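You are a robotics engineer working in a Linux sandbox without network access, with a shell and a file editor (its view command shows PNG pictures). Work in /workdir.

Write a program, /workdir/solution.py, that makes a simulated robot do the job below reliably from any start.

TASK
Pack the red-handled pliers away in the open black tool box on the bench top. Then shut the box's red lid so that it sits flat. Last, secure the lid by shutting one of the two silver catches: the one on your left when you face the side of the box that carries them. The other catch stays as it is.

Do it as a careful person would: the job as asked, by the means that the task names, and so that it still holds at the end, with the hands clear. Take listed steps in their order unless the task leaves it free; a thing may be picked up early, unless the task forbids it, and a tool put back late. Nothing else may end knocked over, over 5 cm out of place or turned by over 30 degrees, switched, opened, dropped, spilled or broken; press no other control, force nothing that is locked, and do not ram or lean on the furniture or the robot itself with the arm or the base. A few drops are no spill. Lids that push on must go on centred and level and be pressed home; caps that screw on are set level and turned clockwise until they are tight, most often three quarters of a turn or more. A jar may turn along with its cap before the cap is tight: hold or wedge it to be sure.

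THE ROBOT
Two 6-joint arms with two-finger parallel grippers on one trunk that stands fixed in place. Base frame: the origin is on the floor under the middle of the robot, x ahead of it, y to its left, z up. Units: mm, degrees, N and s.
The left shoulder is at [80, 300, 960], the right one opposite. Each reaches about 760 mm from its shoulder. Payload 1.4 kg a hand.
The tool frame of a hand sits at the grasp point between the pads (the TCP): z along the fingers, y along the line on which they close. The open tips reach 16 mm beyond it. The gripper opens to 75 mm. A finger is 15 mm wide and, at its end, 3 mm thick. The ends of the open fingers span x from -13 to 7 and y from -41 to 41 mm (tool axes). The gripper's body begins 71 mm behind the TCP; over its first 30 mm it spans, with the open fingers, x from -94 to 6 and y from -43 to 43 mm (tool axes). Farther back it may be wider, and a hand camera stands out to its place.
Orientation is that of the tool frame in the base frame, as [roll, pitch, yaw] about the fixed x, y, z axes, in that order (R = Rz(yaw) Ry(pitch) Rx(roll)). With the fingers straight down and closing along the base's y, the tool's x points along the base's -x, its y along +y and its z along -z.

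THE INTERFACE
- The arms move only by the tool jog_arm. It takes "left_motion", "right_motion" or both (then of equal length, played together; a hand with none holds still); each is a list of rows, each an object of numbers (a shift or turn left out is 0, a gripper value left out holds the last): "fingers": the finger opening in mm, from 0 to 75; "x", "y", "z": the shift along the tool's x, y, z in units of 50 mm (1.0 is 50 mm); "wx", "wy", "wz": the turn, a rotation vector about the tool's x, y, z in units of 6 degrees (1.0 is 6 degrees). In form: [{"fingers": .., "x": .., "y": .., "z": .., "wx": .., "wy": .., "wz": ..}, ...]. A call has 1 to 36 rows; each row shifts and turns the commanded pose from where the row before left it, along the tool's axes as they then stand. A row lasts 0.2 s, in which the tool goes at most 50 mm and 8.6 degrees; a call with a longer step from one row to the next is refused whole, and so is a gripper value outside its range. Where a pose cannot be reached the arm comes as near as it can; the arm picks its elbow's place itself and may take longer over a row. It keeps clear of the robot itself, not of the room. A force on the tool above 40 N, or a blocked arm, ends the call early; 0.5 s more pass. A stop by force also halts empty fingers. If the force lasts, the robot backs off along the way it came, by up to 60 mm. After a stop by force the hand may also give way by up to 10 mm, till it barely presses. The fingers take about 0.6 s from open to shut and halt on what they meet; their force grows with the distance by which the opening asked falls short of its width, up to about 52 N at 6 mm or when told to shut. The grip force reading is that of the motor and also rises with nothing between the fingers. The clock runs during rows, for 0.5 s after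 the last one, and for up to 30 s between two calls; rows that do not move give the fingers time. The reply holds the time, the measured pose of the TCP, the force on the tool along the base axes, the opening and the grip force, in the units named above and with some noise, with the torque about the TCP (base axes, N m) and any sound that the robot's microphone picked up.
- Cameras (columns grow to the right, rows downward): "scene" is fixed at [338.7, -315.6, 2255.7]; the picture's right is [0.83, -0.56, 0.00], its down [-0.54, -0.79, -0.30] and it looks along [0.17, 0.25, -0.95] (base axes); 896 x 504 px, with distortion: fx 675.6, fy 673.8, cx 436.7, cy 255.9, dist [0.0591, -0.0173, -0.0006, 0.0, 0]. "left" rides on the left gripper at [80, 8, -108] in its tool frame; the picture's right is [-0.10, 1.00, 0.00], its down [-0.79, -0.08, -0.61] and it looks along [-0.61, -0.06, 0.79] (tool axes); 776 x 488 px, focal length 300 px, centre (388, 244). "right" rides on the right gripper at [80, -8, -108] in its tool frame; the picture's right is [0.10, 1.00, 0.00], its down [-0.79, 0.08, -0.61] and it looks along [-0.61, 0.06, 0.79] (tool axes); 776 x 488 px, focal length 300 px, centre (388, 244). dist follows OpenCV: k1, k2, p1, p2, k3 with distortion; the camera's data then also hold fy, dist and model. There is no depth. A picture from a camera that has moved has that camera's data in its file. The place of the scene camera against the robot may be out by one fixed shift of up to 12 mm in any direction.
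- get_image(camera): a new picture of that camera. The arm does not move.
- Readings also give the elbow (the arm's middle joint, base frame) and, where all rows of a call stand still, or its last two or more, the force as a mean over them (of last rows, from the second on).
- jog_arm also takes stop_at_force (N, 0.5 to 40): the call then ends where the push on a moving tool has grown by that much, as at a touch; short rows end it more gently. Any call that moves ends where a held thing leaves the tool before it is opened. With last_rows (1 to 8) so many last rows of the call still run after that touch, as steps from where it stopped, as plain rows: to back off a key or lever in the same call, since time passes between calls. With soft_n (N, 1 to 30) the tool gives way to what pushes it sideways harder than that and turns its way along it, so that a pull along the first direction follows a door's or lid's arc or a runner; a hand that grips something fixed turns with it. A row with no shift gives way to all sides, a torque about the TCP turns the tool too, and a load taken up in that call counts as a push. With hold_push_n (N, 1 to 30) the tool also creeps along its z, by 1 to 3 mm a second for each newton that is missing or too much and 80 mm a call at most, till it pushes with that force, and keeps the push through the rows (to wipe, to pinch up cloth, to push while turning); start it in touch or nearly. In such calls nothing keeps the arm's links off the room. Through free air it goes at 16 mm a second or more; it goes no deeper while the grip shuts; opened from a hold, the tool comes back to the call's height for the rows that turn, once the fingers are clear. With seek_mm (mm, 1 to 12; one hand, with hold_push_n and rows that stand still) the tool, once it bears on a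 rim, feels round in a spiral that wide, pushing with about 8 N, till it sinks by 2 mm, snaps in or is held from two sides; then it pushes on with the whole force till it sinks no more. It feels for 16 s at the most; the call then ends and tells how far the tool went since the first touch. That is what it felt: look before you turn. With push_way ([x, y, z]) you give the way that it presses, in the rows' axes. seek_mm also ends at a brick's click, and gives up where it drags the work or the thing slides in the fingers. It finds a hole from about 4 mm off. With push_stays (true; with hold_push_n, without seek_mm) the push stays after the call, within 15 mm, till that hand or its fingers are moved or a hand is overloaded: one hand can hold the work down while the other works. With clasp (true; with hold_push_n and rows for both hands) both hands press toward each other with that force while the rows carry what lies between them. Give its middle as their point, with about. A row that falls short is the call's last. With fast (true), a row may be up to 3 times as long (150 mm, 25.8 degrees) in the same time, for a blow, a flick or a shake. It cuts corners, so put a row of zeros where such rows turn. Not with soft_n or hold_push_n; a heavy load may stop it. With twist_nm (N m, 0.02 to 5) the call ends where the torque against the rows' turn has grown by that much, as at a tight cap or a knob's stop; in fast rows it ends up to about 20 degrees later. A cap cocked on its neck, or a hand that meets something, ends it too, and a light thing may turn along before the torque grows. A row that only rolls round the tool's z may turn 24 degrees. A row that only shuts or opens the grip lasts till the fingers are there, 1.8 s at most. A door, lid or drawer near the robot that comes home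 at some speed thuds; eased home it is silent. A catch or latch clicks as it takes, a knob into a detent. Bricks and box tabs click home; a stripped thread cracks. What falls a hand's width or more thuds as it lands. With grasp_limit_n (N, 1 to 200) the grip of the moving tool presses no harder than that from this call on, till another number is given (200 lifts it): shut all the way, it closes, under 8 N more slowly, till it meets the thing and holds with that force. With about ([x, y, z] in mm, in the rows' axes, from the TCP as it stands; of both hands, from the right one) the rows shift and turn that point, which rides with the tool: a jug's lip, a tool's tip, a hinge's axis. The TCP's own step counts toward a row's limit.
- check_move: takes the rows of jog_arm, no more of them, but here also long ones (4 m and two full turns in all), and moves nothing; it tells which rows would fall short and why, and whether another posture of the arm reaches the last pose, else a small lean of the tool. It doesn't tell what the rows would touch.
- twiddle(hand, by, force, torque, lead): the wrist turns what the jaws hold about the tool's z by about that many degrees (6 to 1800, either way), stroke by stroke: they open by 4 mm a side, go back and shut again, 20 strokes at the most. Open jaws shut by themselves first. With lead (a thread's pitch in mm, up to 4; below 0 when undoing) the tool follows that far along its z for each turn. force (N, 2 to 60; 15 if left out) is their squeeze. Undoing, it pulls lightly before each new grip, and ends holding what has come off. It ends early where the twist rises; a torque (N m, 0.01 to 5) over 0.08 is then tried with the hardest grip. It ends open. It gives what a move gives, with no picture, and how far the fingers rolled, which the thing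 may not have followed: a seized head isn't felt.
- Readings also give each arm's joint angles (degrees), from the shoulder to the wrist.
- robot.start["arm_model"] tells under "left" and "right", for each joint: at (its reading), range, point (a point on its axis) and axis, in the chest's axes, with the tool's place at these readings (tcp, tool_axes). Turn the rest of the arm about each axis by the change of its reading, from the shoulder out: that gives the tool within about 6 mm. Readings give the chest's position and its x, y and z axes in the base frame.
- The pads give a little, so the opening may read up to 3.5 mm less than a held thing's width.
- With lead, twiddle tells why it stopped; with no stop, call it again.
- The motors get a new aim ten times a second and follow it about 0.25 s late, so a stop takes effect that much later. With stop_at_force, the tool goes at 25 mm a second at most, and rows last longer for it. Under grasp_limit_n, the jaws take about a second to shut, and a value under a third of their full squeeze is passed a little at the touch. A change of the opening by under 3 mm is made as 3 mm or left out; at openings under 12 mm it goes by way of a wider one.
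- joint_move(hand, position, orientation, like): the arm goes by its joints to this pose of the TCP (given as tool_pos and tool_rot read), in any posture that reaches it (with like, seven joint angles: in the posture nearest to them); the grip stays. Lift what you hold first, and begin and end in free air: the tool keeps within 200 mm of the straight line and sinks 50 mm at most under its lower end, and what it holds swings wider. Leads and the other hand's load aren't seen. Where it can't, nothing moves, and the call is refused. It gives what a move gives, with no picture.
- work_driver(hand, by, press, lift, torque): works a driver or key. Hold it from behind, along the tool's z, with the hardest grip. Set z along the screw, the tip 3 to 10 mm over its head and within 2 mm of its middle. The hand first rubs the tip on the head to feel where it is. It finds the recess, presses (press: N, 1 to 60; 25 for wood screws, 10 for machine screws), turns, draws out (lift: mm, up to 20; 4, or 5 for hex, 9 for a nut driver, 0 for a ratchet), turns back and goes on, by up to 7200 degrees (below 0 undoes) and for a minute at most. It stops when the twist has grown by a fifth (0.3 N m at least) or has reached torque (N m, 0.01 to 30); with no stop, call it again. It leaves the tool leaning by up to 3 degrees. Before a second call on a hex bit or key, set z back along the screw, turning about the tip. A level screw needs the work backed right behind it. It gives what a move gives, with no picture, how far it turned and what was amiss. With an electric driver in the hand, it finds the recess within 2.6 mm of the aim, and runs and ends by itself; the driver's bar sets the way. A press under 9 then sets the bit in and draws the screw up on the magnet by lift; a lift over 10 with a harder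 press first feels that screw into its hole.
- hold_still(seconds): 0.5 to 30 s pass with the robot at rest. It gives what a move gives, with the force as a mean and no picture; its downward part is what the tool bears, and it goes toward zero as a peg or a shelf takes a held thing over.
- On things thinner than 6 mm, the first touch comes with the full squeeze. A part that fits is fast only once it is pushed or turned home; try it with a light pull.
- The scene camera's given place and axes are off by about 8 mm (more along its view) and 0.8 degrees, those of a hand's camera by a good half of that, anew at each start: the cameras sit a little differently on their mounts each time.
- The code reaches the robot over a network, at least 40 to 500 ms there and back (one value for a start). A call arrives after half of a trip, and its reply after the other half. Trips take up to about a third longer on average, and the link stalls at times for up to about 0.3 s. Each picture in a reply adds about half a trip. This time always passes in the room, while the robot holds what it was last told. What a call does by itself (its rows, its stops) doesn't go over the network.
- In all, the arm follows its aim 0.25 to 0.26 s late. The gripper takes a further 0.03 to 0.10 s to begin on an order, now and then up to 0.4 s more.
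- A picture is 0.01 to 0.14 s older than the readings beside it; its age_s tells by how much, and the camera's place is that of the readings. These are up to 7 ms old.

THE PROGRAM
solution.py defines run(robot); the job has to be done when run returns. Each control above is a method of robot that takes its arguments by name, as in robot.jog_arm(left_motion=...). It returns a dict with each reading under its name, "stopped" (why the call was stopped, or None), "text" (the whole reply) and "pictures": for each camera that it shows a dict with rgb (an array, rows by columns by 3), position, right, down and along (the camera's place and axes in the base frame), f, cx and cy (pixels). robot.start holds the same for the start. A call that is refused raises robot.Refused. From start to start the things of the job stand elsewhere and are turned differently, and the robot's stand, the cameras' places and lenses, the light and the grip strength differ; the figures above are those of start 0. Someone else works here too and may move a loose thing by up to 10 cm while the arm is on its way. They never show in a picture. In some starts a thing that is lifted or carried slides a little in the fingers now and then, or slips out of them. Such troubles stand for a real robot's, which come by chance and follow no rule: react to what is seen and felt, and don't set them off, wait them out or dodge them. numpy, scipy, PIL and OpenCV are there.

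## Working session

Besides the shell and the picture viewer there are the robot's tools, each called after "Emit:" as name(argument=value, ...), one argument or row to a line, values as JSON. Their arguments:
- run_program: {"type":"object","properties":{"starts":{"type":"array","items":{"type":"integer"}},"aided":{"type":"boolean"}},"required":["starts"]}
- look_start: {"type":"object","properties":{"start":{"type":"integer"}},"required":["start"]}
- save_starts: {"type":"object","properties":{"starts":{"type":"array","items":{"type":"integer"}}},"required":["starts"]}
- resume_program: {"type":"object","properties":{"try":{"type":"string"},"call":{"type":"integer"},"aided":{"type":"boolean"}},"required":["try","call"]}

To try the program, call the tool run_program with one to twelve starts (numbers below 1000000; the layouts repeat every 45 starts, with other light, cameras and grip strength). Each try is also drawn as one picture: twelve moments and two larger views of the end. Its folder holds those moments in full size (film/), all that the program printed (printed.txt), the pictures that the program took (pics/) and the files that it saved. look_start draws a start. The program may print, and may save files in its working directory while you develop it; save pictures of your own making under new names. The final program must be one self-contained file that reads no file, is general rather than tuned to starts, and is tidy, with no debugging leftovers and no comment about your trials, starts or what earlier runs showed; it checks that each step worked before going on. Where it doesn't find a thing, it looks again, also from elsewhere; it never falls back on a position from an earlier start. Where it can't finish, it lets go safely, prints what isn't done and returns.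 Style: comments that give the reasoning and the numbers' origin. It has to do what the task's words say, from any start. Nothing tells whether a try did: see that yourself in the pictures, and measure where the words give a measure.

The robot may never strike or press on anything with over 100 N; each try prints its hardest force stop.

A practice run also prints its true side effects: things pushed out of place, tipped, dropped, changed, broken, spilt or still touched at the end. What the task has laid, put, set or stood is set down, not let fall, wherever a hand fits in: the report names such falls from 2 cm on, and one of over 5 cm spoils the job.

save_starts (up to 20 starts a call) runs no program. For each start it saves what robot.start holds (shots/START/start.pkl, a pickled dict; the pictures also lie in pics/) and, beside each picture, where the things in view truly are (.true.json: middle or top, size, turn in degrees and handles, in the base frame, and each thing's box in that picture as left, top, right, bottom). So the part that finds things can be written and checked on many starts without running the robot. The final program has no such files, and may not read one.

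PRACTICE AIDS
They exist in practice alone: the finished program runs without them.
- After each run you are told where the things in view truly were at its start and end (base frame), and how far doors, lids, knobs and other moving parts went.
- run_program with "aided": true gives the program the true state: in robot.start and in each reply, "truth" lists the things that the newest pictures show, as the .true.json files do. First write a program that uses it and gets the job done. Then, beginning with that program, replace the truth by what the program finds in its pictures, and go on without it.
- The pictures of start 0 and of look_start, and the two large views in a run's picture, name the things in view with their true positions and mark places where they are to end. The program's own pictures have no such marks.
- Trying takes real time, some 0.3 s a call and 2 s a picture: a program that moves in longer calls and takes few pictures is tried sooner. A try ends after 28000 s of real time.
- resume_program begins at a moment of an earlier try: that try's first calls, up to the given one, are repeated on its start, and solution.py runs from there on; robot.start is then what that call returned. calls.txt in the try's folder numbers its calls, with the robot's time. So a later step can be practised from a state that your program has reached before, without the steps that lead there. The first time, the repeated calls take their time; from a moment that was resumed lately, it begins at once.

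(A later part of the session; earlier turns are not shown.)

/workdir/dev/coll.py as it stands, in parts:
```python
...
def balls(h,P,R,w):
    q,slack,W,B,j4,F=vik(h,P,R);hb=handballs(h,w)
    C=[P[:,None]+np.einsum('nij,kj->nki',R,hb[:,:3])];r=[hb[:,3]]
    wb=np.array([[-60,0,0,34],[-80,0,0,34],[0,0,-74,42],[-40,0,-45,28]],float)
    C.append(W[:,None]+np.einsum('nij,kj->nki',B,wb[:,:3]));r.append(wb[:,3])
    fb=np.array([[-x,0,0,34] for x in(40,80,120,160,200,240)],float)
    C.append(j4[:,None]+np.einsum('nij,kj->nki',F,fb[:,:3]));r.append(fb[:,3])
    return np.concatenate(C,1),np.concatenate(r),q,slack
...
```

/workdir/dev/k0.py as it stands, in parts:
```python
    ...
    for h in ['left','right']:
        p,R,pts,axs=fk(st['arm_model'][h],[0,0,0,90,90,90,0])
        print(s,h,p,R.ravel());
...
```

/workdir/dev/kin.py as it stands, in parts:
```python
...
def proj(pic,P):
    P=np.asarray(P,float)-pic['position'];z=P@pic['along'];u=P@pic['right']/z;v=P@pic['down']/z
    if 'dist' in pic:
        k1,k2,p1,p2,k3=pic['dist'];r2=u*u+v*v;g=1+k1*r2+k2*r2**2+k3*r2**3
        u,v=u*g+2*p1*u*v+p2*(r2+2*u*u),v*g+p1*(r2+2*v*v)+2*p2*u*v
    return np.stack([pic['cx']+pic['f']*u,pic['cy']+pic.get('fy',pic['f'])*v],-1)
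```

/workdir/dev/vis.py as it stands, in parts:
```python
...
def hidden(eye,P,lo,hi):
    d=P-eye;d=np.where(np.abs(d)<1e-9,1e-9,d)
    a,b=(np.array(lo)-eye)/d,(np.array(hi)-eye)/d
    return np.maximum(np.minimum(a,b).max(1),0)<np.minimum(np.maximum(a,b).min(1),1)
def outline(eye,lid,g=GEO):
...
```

View /workdir/pics/a.png

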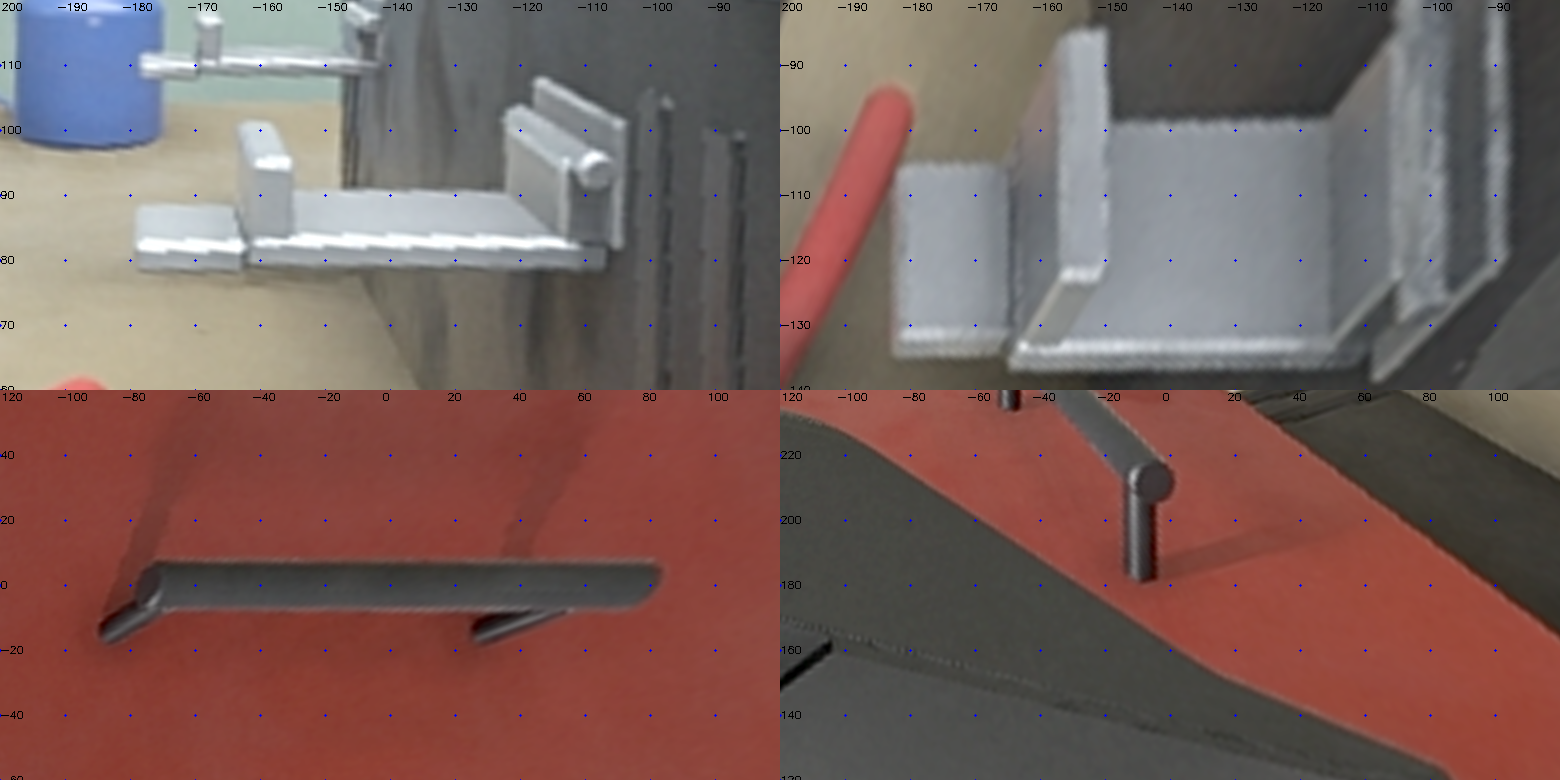

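```bash
mkdir -p /workdir/src; cd /workdir
cat > src/1_geom.py <<'E'
import cv2
import numpy as np
from scipy import ndimage
from scipy.spatial.transform import Rotation


class Trouble(Exception):
    """A step cannot be finished; the text says what is wrong."""


# ---------------------------------------------------------------- geometry
# Poses are 4 x 4 matrices in mm, angles are degrees. All of these helpers take
# stacks of values, so that a planner can judge thousands of poses at once.

def shift(x=0.0, y=0.0, z=0.0):
    xyz = np.stack(np.broadcast_arrays(x, y, z), -1)
    pose = np.tile(np.eye(4), xyz.shape[:-1] + (1, 1))
    pose[..., :3, 3] = xyz
    return pose


def turn(axis, degrees):
    angle = np.radians(degrees)
    j, k = {'x': (1, 2), 'y': (2, 0), 'z': (0, 1)}[axis]
    pose = np.tile(np.eye(4), np.shape(angle) + (1, 1))
    pose[..., j, j] = pose[..., k, k] = np.cos(angle)
    pose[..., k, j], pose[..., j, k] = np.sin(angle), -np.sin(angle)
    return pose


def displacement(d):
    """The pose for six numbers: a shift and a rotation vector."""
    d = np.asarray(d, float)
    pose = shift(d[..., 0], d[..., 1], d[..., 2])
    rotation = Rotation.from_rotvec(d[..., 3:].reshape(-1, 3), degrees=True)
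    pose[..., :3, :3] = rotation.as_matrix().reshape(d.shape[:-1] + (3, 3))
    return pose


def difference(a, b):
    """The displacement that leads from pose a to pose b, in a's axes."""
    step = inverse(a) @ b
    return np.concatenate([step[..., :3, 3], Rotation.from_matrix(step[..., :3, :3]).as_rotvec(degrees=True)], -1)


def inverse(pose):
    return np.linalg.inv(pose)


def carry(pose, points):
    """Points (n x 3) of a frame, as seen from outside that frame."""
    return np.asarray(points) @ np.swapaxes(pose[..., :3, :3], -1, -2) + pose[..., None, :3, 3]


def length(v):
    return np.linalg.norm(v, axis=-1)


def unit(v):
    return v / (length(v)[..., None] + 1e-9)


def least(*values):
    return np.min(np.broadcast_arrays(*values), axis=0)


def slopes(function, x, step=0.05):
    """Numerical derivatives of a function, one for each entry of x, in the last axis."""
    base = function(x)
    return np.stack([(function(x + e) - base) / step for e in np.eye(len(x)) * step], -1)


def maximise(score, low, high, count=250, rounds=10):
    """Search a box of parameters: sample it, then resample ever closer round the best."""
    rng = np.random.default_rng(0)
    low, high = np.array(low, float), np.array(high, float)
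    x = np.vstack([(low + high) / 2, rng.uniform(low, high, (count * 5, len(low)))])
    value = np.concatenate([score(part) for part in np.array_split(x, 5)])
    for i in range(rounds):
        best = np.argsort(-value)[:16]
        spread = 0.12 * 0.7 ** i * (high - low) * rng.normal(size=(count, len(low)))
        new = np.clip(x[rng.choice(best, count)] + spread, low, high)
        x, value = np.vstack([x[best], new]), np.concatenate([value[best], score(new)])
    return x[value.argmax()], value.max()


# ---------------------------------------------------------------- the arms
# Link lengths and joint ranges are those of robot.start["arm_model"], without
# its idle third entry. The left arm is the mirror image of the right one.

SIDE = {'left': 1, 'right': -1}
OTHER = {'left': 'right', 'right': 'left'}
JOINT_LOW = np.array([-148, -88, 2, -88, 2, -118.0])
JOINT_HIGH = np.array([173, 118, 175, 88, 178, 118.0])
UPPER_ARM, FOREARM, FOREARM_ANGLE = 264.0, np.hypot(245, 60), np.degrees(np.arctan2(60, 245))
WRIST_TO_TCP = shift(44, 0, 166.3)
STIFFNESS = np.array([80, 80, 80, 10, 10, 10.0])    # N m/rad, from the joints' give under a known push
OPEN = 75.0
DOWN = turn('y', 180)                               # fingers down, camera toward the robot


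def links(hand, q):
    """The frames of the forearm's end, the wrist and the tool for joint angles q."""
    q, s = np.moveaxis(np.asarray(q, float), -1, 0), -SIDE[hand]
    forearm = (shift(60, 300 * SIDE[hand], 960) @ turn('z', s * q[0]) @ shift(x=20) @ turn('y', q[1])
               @ shift(z=UPPER_ARM) @ turn('y', q[2] - 90) @ shift(245, 0, 60))
    wrist = forearm @ turn('y', q[3] + 90) @ shift(z=74)
    return forearm, wrist, wrist @ turn('x', s * (q[4] - 90)) @ turn('z', s * q[5]) @ WRIST_TO_TCP


def tool_pose(hand, q):
    return links(hand, q)[2]


def joints(hand, tool):
    """Joint angles for a tool pose, and the room left to the arm's limits (about mm; below 0: none)."""
    s = -SIDE[hand]
    wrist = shift(-60, -300 * SIDE[hand], -960) @ tool @ inverse(WRIST_TO_TCP)
    heading = np.degrees(np.arctan2(wrist[..., 1, 3], wrist[..., 0, 3]))
    wrist = turn('z', -heading) @ wrist
    pitch = np.arctan2(wrist[..., 0, 2], wrist[..., 2, 2])
    rest = turn('y', -np.degrees(pitch)) @ wrist
    ahead, up = wrist[..., 0, 3] - 20 - 74 * np.sin(pitch), wrist[..., 2, 3] - 74 * np.cos(pitch)
    span = np.hypot(ahead, up)
    bend = np.arccos(np.clip((span ** 2 - UPPER_ARM ** 2 - FOREARM ** 2) / (2 * UPPER_ARM * FOREARM), -1, 1))
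    q2 = np.degrees(np.arctan2(ahead, up) - np.arctan2(FOREARM * np.sin(bend), UPPER_ARM + FOREARM * np.cos(bend)))
    q3 = np.degrees(bend) + FOREARM_ANGLE
    q4 = (np.degrees(pitch) - q2 - q3 + 180) % 360 - 180
    q5 = 90 + s * np.degrees(np.arctan2(-rest[..., 1, 2], rest[..., 2, 2]))
    q6 = s * np.degrees(np.arctan2(-rest[..., 0, 1], rest[..., 0, 0]))
    q = np.stack([s * heading, q2, q3, q4, q5, q6], -1)
    # The last 5 mm of stretch already leave the elbow 16 degrees of bend.
    return q, least(4 * (UPPER_ARM + FOREARM - span), joint_room(q))


def joint_room(q):
    """A degree counts as 3 mm; 3 degrees are kept for the joints' unknown offsets."""
    return 3 * (np.minimum(q - JOINT_LOW, JOINT_HIGH - q).min(-1) - 3)


def give(hand, q, force):
    """How far beyond q the soft joints must be aimed for the TCP to push with this force."""
    lever = slopes(lambda angles: tool_pose(hand, angles)[:3, 3], q) * np.degrees(1) / 1000
    return np.degrees(np.asarray(force) @ lever / STIFFNESS)


def hand_parts(hand, opening):
    """The hand as convex groups of balls (x, y, z, radius), from its data sheet and its side views."""
    sections = [(13, -6, 4, 4), (0, -10, 4, 6), (-15, -22, 3, 9), (-30, -40, 1, 13), (-45, -60, -2, 18), (-60, -76, -6, 24)]
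    fingers = [[(x, side * (opening + thick) / 2, z, thick / 2)
                for z, back, front, thick in sections for x in np.linspace(back, front, 2 if z > -20 else 3)]
               for side in (-1, 1)]
    rail = [(x, y, -80, 14) for x in (-80, -44, -8) for y in (-36, 0, 36)]
    motors = [(-44, 0, z, 32) for z in (-112, -145, -178)] + [(-82, 0, -100, 16)]
    camera = [(86, 8 * SIDE[hand], -116, 18)] + [(x, 6 * SIDE[hand], -115, 7) for x in (10, 35, 58)]
    return [np.array(part, float) for part in fingers + [rail, motors, camera]]


WRIST_BALLS = np.array([(-58, 0, 0, 34), (-80, 0, 0, 34), (0, 0, -74, 42), (-40, 0, -45, 28)], float)
FOREARM_BALLS = np.array([(-x, 0, 0, 36) for x in (50, 100, 150, 200, 250)], float)
# Which of an arm's balls count, where part of the hand is meant to touch something.
ALL, BEYOND_FINGERS = np.arange(56), np.arange(30, 56)
BEYOND_TIPS = np.setdiff1d(ALL, np.r_[0:6, 15:21])


def arm_parts(hand, q, opening):
    """The arm as convex groups of balls in the base frame: (centres, radii) for each group."""
    forearm, wrist, tool = links(hand, q)
    groups = [(tool, part) for part in hand_parts(hand, opening)] + [(wrist, WRIST_BALLS), (forearm, FOREARM_BALLS)]
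    return [(carry(frame, part[:, :3]), part[:, 3]) for frame, part in groups]


def arm_balls(hand, q, opening):
    centres, radii = zip(*arm_parts(hand, q, opening))
    return np.concatenate(centres, -2), np.concatenate(radii)


# ---------------------------------------------------------------- the things
# Sizes were measured in calibrated pictures. The box's frame has its origin on the
# bench under its middle, x along the box away from the robot and y toward the hinge.

BENCH = 860.0
BOX_FLOOR, RIM, LID_TOP = 3.0, 123.0, 178.0
HINGE, LID_OPEN = (106.0, RIM), 105.0
BAR_HEIGHT, BAR_WIDTH = 212.0, 15.0                 # the carry bar on the shut lid, from x = -76 to 76
# The catches are on the -y side. Facing that side one looks along +y, with -x on one's left.
LEFT_CATCH, RIGHT_CATCH, CATCH_OPEN = -112.0, 112.0, 90.0


def lid_frame(angle):
    """Carries points of the shut lid to where they are at this opening angle."""
    return shift(0, *HINGE) @ turn('x', -angle) @ inverse(shift(0, *HINGE))


def catch_frame(x, angle):
    """Origin on the pivot; the plate runs 70 mm along z, with its outer face at y = -15."""
    return shift(x, -108, 91) @ turn('x', angle)


# The pliers' frame has x toward the head, y across the handles, and its origin at their middle.
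PLIERS_HEIGHT = 8.0                                 # of that origin, when they lie flat
PLIERS_BALLS = np.array([(x, side * y, 0, 7) for x, y in ((-80, 20), (-50, 21), (-20, 19), (8, 15)) for side in (-1, 1)]
                        + [(30, 0, 0, 14), (55, 0, 0, 12), (78, 0, 0, 9)], float)


def pliers_width(x):
    return np.interp(x, [-86, -40, -10, 12, 32, 70, 86], [53, 54, 50, 44, 24, 24, 13])


# ---------------------------------------------------------------- clearance
# An obstacle is a block: (frame, low corner, high corner).

def block_distance(points, frame, low, high):
    low, high = np.array(low, np.float32), np.array(high, np.float32)
    local = carry(inverse(frame).astype(np.float32), points)
    x, y, z = (np.abs(local[..., i] - (low[i] + high[i]) / 2) - (high[i] - low[i]) / 2 for i in range(3))
    outside = np.sqrt(np.maximum(x, 0) ** 2 + np.maximum(y, 0) ** 2 + np.maximum(z, 0) ** 2)
    return outside + np.minimum(np.maximum(np.maximum(x, y), z), 0)


def clearance(balls, blocks, which=slice(None)):
    centres, radii = balls[0][..., which, :].astype(np.float32), balls[1][which]
    return least(*[(block_distance(centres, *block) - radii).min(-1) for block in blocks])


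def bench_block():
    return [(np.eye(4), (470, -1200, 700), (1300, 1200, BENCH))]


def room_blocks(box):
    """The robot's trunk and mast, and room kept free for what else stands on the bench."""
    base = np.eye(4)
    return [(base, (-150, -450, 0), (150, 450, 890)), (base, (-150, -60, 0), (40, 60, 2000)),
            (base, (870, -1200, BENCH), (1300, 1200, 1120)), (base, (380, 590, BENCH), (900, 1200, 1010)),
            (base, (470, -1200, BENCH), (900, -680, 1120)), (box, (-260, 104, 0), (400, 600, 62))]


def body_blocks(box):
    return [(box, (-200, -104, 0), (-196, 104, RIM)), (box, (196, -104, 0), (200, 104, RIM)),
            (box, (-200, -104, 0), (200, -100, RIM)), (box, (-200, 100, 0), (200, 104, RIM))]


def lid_block(box, angle):
    return [(box @ lid_frame(angle), (-200, -104, RIM), (200, 104, LID_TOP))]


def lid_fittings(box, angle):
    """The carry bar, and the keepers and lip on the lid's free edge."""
    frame = box @ lid_frame(angle)
    return [(frame, (-76, -8, LID_TOP), (76, 8, BAR_HEIGHT + 8)), (frame, (-132, -120, RIM), (132, -104, RIM + 16))]


def catch_block(box, x, angle=CATCH_OPEN):
    return [(box @ catch_frame(x, angle), (-18, -15, 0), (18, 1, 70))]


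def arm_blocks(hand, q):
    forearm, wrist, tool = links(hand, q)
    return [(tool, (-30, -45, -30), (8, 45, 16)), (tool, (-94, -62, -100), (8, 62, -30)),
            (tool, (-76, -32, -210), (-12, 32, -100)), (tool, (0, -26, -134), (104, 26, -98)),
            (wrist, (-114, -40, -116), (42, 40, 34)), (forearm, (-290, -40, -60), (40, 40, 40))]
E
cat > src/2_vision.py <<'E'


# ---------------------------------------------------------------- pictures

DARK, RED = 0, 1


def given_pose(picture):
    pose = shift(*picture['position'])
    axes = np.column_stack([picture['right'], picture['down'], picture['along']])
    pose[:3, :3] = Rotation.from_matrix(axes).as_matrix()
    return pose


class View:
    """A picture, with maps of its darkness and redness and of where the robot hides things."""

    def __init__(self, picture):
        self.given = given_pose(picture)
        self.pose = self.given
        self.focal = np.array([picture['f'], picture.get('fy', picture['f'])], float)
        self.centre = np.array([picture['cx'], picture['cy']], float)
        self.distortion = np.array(picture.get('dist', np.zeros(5)), float)
        self.rgb = cv2.GaussianBlur(np.asarray(picture['rgb'], np.float32), (0, 0), 0.7)
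        red, green = self.rgb[..., 0], self.rgb[..., 1]
        # Both maps are ratios, so the exposure drops out. The wooden bench stays
        # under a redness of 0.12; the lid and the handles lie above 0.4.
        redness = np.clip(((red - green) / (red + green + 15) - 0.12) / 0.3, 0, 1)
        self.maps = np.stack([-np.log(red + 15), redness])
        self.hidden = np.zeros(red.shape, np.uint8)

    def pixels(self, points):
        """Pixels of points that are given in the camera's frame."""
        k1, k2, p1, p2, k3 = self.distortion
        x, y = np.moveaxis(np.clip(points[..., :2] / np.maximum(points[..., 2:], 5), -3, 3), -1, 0)
        r2 = np.minimum(x * x + y * y, 2)
        gain = 1 + k1 * r2 + k2 * r2 ** 2 + k3 * r2 ** 3
        bent = [x * gain + 2 * p1 * x * y + p2 * (r2 + 2 * x * x), y * gain + 2 * p2 * x * y + p1 * (r2 + 2 * y * y)]
        return np.stack(bent, -1) * self.focal + self.centre

    def project(self, points):
        return self.pixels(carry(inverse(self.pose), points))

    def on_level(self, pixels, height):
        """Where the rays of these pixels meet a level plane."""
        matrix = np.array([[self.focal[0], 0, self.centre[0]], [0, self.focal[1], self.centre[1]], [0, 0, 1]])
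        flat = cv2.undistortPoints(np.asarray(pixels, float).reshape(-1, 1, 2), matrix, self.distortion)[:, 0]
        rays = np.c_[flat, np.ones(len(flat))] @ self.pose[:3, :3].T
        return self.pose[:3, 3] + rays * (height - self.pose[2, 3]) / np.minimum(rays[:, 2:], -1e-3)

    def hide(self, points, margin):
        """Mark the convex hull of these points, and so many pixels round it, as hidden."""
        local = carry(inverse(self.pose), points)
        local = local[local[:, 2] > 15]
        if len(local) > 2:
            hull = cv2.convexHull(self.pixels(local).astype(np.int32))
            cv2.fillConvexPoly(self.hidden, hull, 1)
            cv2.polylines(self.hidden, [hull], True, 1, 2 * margin)

    def hide_balls(self, centres, radii, margin):
        spokes = np.vstack([np.eye(3), -np.eye(3), 0.58 * corners((-1, -1, -1), (1, 1, 1))])
        self.hide((centres[:, None] + radii[:, None, None] * spokes).reshape(-1, 3), margin)

    def shows(self, pixels):
        rows, columns = self.hidden.shape
        inside = ((pixels > 3) & (pixels < (columns - 4, rows - 4))).all(-1)
        column, row = np.moveaxis(np.where(inside[..., None], pixels, 0).astype(int), -1, 0)
        return inside & (self.hidden[row, column] == 0)


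def corners(low, high):
    return np.array([(x, y, z) for x in (low[0], high[0]) for y in (low[1], high[1]) for z in (low[2], high[2])], float)


def sample(maps, kind, pixels):
    where = [np.broadcast_to(kind, pixels.shape[:-1]), pixels[..., 1], pixels[..., 0]]
    return ndimage.map_coordinates(maps, where, order=1, mode='nearest')


def behind(eye, points, frame, low, high):
    """Which points a block hides from the eye."""
    eye, points = carry(inverse(frame), eye[None]), carry(inverse(frame), points)
    ray = points - eye + 1e-9
    a, b = (np.array(low) - eye) / ray, (np.array(high) - eye) / ray
    return np.maximum(np.minimum(a, b).max(-1), 0) < np.minimum(np.maximum(a, b).min(-1), 1)


def shell_edges(bottom, top):
    """Points on the edges of the box's rounded 400 x 208 shell: (place, direction, two face normals)."""
    radius, up = 14, np.array([0, 0, 1.0])
    angles = np.radians(np.concatenate([90 * k + np.linspace(0, 90, 5) for k in range(4)]))
    ring = np.repeat([(1, 1, 0), (-1, 1, 0), (-1, -1, 0), (1, -1, 0)], 5, 0) * (200 - radius, 103.5 - radius, 0)
    ring = ring + radius * np.c_[np.cos(angles), np.sin(angles), 0 * angles]
    sides = unit(np.cross(np.roll(ring, -1, 0) - ring, up))
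    edges = []
    for i, (a, b) in enumerate(zip(ring, np.roll(ring, -1, 0))):
        for start, end, face in ((a + bottom * up, b + bottom * up, -up), (a + top * up, b + top * up, up),
                                 (a + bottom * up, a + top * up, sides[i - 1])):
            count = int(round(length(end - start) / 10))
            edges += [(start + (end - start) * (k + 0.5) / count, unit(end - start), sides[i], face) for k in range(count)]
    return np.array(edges)


BODY_EDGES, LID_EDGES = shell_edges(0, RIM), shell_edges(RIM + 1, LID_TOP - 0.5)


def box_outline(eye, lid_angle):
    """The outlines of the dark body and the red lid, as seen from a point of the box's frame.

    An outline is (points, unit vectors that lead out of it, the map in which it shows)."""
    body = (np.eye(4), (-198, -102, 2), (198, 102, RIM - 2))
    lid = (lid_frame(lid_angle), (-198, -102, RIM + 2), (198, 102, LID_TOP - 2))
    parts = []
    for edges, frame, screen, kind in ((BODY_EDGES, body[0], lid, DARK), (LID_EDGES, lid[0], body, RED)):
        points = carry(frame, edges[:, 0])
        along, face_a, face_b = np.moveaxis(edges[:, 1:] @ frame[:3, :3].T, 1, 0)
        sight = eye - points
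        keep = ((face_a * sight).sum(1) * (face_b * sight).sum(1) < 0) & ~behind(eye, points, *screen)
        if kind == DARK:        # against the lid the body is no darker in every light
            keep &= ~behind(eye, eye + 3 * (points - eye), *screen)
        out = unit(np.cross(along, sight))
        out *= np.sign((out * (face_a + face_b)).sum(1))[:, None]
        parts.append((points[keep], out[keep], np.full(keep.sum(), kind)))
    return [np.concatenate(column) for column in zip(*parts)]


def handles_outline(eye):
    """The outline of the pliers' two red handles, as seen from a point of their frame."""
    x = np.linspace(-80, 10, 16)
    y, radius = np.interp(x, [-80, -45, -10, 10], [20.3, 20.7, 18.3, 14.7]), np.interp(x, [-80, 0, 10], [6.3, 7, 7.7])
    points, outs = [], []
    for side in (-1, 1):
        axis = np.c_[x, side * y, 0 * x]
        sight = unit(eye - axis)
        across = unit(np.cross(np.gradient(axis, axis=0), sight))
        lengthwise = np.cross(sight, across)
        for k, out in [(slice(None), across), (slice(None), -across),
                       ([0] * 3, unit(-lengthwise[0] + np.outer([-0.5, 0, 0.5], across[0]))),
                       ([-1] * 3, 0.7 * unit(lengthwise[-1] + np.outer([-0.5, 0, 0.5], across[-1])))]:
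            points.append(axis[k] + out * radius[k, None])
            outs.append(unit(out))
    points = np.vstack(points)
    return points, np.vstack(outs), np.full(len(points), RED)


class Match:
    """An outline fitted to a picture.

    place(d) gives the thing's pose in the camera's frame for parameters d, which are
    expected to be 0 with the given covariance. The result is d, what the edges alone
    tell about it (information), and how many of the outline's points found an edge."""

    def __init__(self, view, outline, place, covariance, width, screens=()):
        self.view, self.outline, self.place, self.screens = view, outline, place, screens
        self.prior = np.linalg.inv(covariance)
        self.d = np.zeros(len(covariance))
        self.information, self.found, self.share = 0 * covariance, 0, 0.0
        if self.search(2.5 * np.sqrt(np.diag(covariance)), width):
            self.refine()

    def visible(self):
        pose = self.place(self.d)
        points, out, kind = self.outline(inverse(pose)[:3, 3])
        local = carry(pose, points)
        keep = (local[:, 2] > 30) & self.view.shows(self.view.pixels(local))
        for block in self.screens:
            keep &= ~behind(self.view.pose[:3, 3], carry(self.view.pose, local), *block)
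        return points[keep], out[keep], kind[keep]

    def search(self, extent, width):
        """Coarse: the most contrast between width mm inside the outline and as far outside."""
        points, out, kind = self.visible()
        if len(points) < 12:
            return False
        scale = self.view.focal[0] / np.median(carry(self.place(self.d), points)[:, 2])
        maps = np.stack([cv2.GaussianBlur(m, (0, 0), np.clip(0.6 * width * scale, 1, 5)) for m in self.view.maps])

        def contrast(d):
            poses = self.place(d)
            inner, outer = (self.view.pixels(carry(poses, points + s * width * out)) for s in (-1, 1))
            step = np.clip(sample(maps, kind, inner) - sample(maps, kind, outer), -0.3, 0.6)
            return (step * np.where(kind == RED, 1.5, 1)).sum(-1) - 0.3 * ((d @ self.prior) * d).sum(-1)

        self.d = maximise(contrast, -extent, extent, count=200, rounds=8)[0]
        return True

    def refine(self):
        """Fine: robust least squares on the strongest edge across each point of the outline."""
        for span in (9, 6, 4, 3, 3, 2):
            points, out, kind = self.visible()
            if len(points) < 12:
                return

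            def at(d, where=points):
                return self.view.pixels(carry(self.place(d), where))

            pixels = at(self.d)
            normal = unit(at(self.d, points + out) - pixels)
            offset, strength = self.edges(pixels, normal, kind, span)
            slope = slopes(lambda d: (at(d) * normal).sum(-1), self.d)
            step = 0 * self.d
            for _ in range(6):      # neighbouring points err alike, so each counts as 2 pixels uncertain
                weight = (strength > 0.15) / (1 + ((offset - slope @ step) * 3 / span) ** 2) ** 2 / 4
                self.information = slope.T @ (slope * weight[:, None])
                step = np.linalg.solve(self.information + self.prior, slope.T @ (weight * offset) - self.prior @ self.d)
            self.d = self.d + step
        hits = (strength > 0.15) & (np.abs(offset) < 1.6)
        self.found, self.share = hits.sum(), hits.mean()

    def edges(self, pixels, normal, kind, span):
        offsets = np.arange(-span - 1, span + 1.1, 0.5)
        values = sample(self.view.maps, kind[:, None], pixels[:, None] + offsets[:, None] * normal[:, None])
        drop, offsets = values[:, :-4] - values[:, 4:], offsets[2:-2]
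        i = np.clip((drop * (1 - 0.4 * (offsets / span) ** 2)).argmax(1), 1, len(offsets) - 2)
        a, b, c = (drop[np.arange(len(i)), i + k] for k in (-1, 0, 1))
        return offsets[i] + 0.5 * np.clip((c - a) / (2 * np.maximum(2 * b - a - c, 1e-6)), -1, 1), b


def red_patches(view):
    """The pixels of each visible red patch, the largest first."""
    count, labels, stats, _ = cv2.connectedComponentsWithStats(((view.maps[RED] > 0.5) & (view.hidden == 0)).astype(np.uint8))
    order = 1 + np.argsort(-stats[1:, cv2.CC_STAT_AREA])
    return [np.argwhere(labels == k)[:, ::-1] for k in order[:12] if stats[k, cv2.CC_STAT_AREA] >= 25]
E
cat > dev/t12.py <<'E'
exec(open('src/1_geom.py').read());exec(open('src/2_vision.py').read())
import pickle,json,glob,os
np.set_printoptions(precision=1,suppress=True,linewidth=200)
rng=np.random.default_rng(0)
for h in SIDE:
    q=rng.uniform([-60,0,30,-60,30,-100],[60,80,120,60,150,100],(3,6));print(np.abs(joints(h,tool_pose(h,q))[0]-q).max(),arm_balls(h,q,50)[0].shape)
M={h:[] for h in SIDE}
for s in range(30):
    st=pickle.load(open(f'shots/{s}/start.pkl','rb'))
    for h in SIDE:
        T=shift(*st[h+'_tool_pos']);T[:3,:3]=Rotation.from_euler('xyz',st[h+'_tool_rot'],degrees=True).as_matrix()
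        M[h].append(difference(T,given_pose(st['pictures'][h])))
for h in SIDE: print(h,np.round(np.mean(M[h],0),2).tolist(),np.std(M[h],0), {k:v for k,v in st['pictures'][h].items() if k in('f','cx','dist')})
print(set((float(pickle.load(open(f'shots/{s}/start.pkl','rb'))['pictures'][h]['f'])) for s in range(30) for h in SIDE))
E
python3 dev/t12.py
```

```text
1.1368683772161603e-13 (3, 56, 3)
1.1368683772161603e-13 (3, 56, 3)
left [79.69, 7.84, -106.98, -28.45, -31.38, 91.76] [0.9 0.5 1.1 0.1 0.1 0.1] {'f': 300.3, 'cx': 388.0}
right [79.79, -7.74, -107.41, -30.57, -27.73, 81.08] [1.1 1.3 0.1 0.1 0.1 0.1] {'f': 300.3, 'cx': 388.0}
{300.3}
```

```bash
cd /workdir; ls src dev
```

```text
dev:
V.pkl
coll.py
dog.py
e1.py
e2.py
e3.py
explib.py
fake.py
k0.py
kin.py
mont.py
t1.py
t10.py
t11.py
t12.py
t2.py
t3.py
t4.py
t5.py
t6.py
t7.py
t8.py
t9.py
vis.py
viz.py

src:
1_geom.py
2_vision.py
```

```bash
cd /workdir; ls -la . src dev runs
```

```text
.:
total 56
drwxr-xr-x  8 agent agent  4096 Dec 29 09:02 .
drwxr-xr-x 22 root  root   4096 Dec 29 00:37 ..
drwxr-xr-x  2 agent agent  4096 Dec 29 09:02 dev
drwxr-xr-x  2 agent agent  4096 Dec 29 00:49 pics
drwxr-xr-x 10 agent agent  4096 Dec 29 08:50 runs
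drwxr-xr-x 32 agent agent  4096 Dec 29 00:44 shots
-rw-r--r--  1 agent agent 11919 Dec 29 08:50 solution.py
drwxr-xr-x  2 agent agent  4096 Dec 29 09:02 src
drwxr-xr-x  3 agent agent  4096 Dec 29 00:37 start0
-rw-r--r--  1 agent agent  1003 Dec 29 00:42 summ.py
-rw-r--r--  1 agent agent   977 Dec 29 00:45 summ2.py

dev:
total 125452
drwxr-xr-x 2 agent agent      4096 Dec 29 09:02 .
drwxr-xr-x 8 agent agent      4096 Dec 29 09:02 ..
-rw-r--r-- 1 agent agent 128349425 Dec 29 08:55 V.pkl
-rw-r--r-- 1 agent agent      3326 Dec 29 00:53 coll.py
-rw-r--r-- 1 agent agent       195 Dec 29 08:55 dog.py
-rw-r--r-- 1 agent agent      1189 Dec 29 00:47 e1.py
-rw-r--r-- 1 agent agent      1517 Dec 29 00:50 e2.py
-rw-r--r-- 1 agent agent      1380 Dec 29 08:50 e3.py
-rw-r--r-- 1 agent agent      3106 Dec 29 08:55 explib.py
-rw-r--r-- 1 agent agent       342 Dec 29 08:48 fake.py
-rw-r--r-- 1 agent agent       807 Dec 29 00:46 k0.py
-rw-r--r-- 1 agent agent      2467 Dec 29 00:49 kin.py
-rw-r--r-- 1 agent agent       614 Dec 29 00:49 mont.py
-rw-r--r-- 1 agent agent       468 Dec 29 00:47 t1.py
-rw-r--r-- 1 agent agent      1651 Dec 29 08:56 t10.py
-rw-r--r-- 1 agent agent      1504 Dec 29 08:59 t11.py
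-rw-r--r-- 1 agent agent       915 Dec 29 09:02 t12.py
-rw-r--r-- 1 agent agent       799 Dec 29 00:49 t2.py
-rw-r--r-- 1 agent agent       599 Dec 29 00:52 t3.py
-rw-r--r-- 1 agent agent       820 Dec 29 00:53 t4.py
-rw-r--r-- 1 agent agent       792 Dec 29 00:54 t5.py
-rw-r--r-- 1 agent agent       910 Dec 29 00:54 t6.py
-rw-r--r-- 1 agent agent       818 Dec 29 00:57 t7.py
-rw-r--r-- 1 agent agent      1014 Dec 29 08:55 t8.py
-rw-r--r-- 1 agent agent      1536 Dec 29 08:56 t9.py
-rw-r--r-- 1 agent agent      4710 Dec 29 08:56 vis.py
-rw-r--r-- 1 agent agent      1508 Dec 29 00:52 viz.py

runs:
total 40
drwxr-xr-x 10 agent agent 4096 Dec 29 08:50 .
drwxr-xr-x  8 agent agent 4096 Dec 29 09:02 ..
drwxr-xr-x  4 agent agent 4096 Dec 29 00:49 003_start0
drwxr-xr-x  4 agent agent 4096 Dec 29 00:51 004_start0
drwxr-xr-x  4 agent agent 4096 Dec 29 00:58 005_start11
drwxr-xr-x  4 agent agent 4096 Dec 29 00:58 005_start4
drwxr-xr-x  4 agent agent 4096 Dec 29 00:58 005_start5
drwxr-xr-x  4 agent agent 4096 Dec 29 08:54 006_start11
drwxr-xr-x  4 agent agent 4096 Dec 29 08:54 006_start4
drwxr-xr-x  4 agent agent 4096 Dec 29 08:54 006_start5

src:
total 32
drwxr-xr-x 2 agent agent  4096 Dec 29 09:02 .
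drwxr-xr-x 8 agent agent  4096 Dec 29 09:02 ..
-rw-r--r-- 1 agent agent 11499 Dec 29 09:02 1_geom.py
-rw-r--r-- 1 agent agent 11406 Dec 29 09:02 2_vision.py
```

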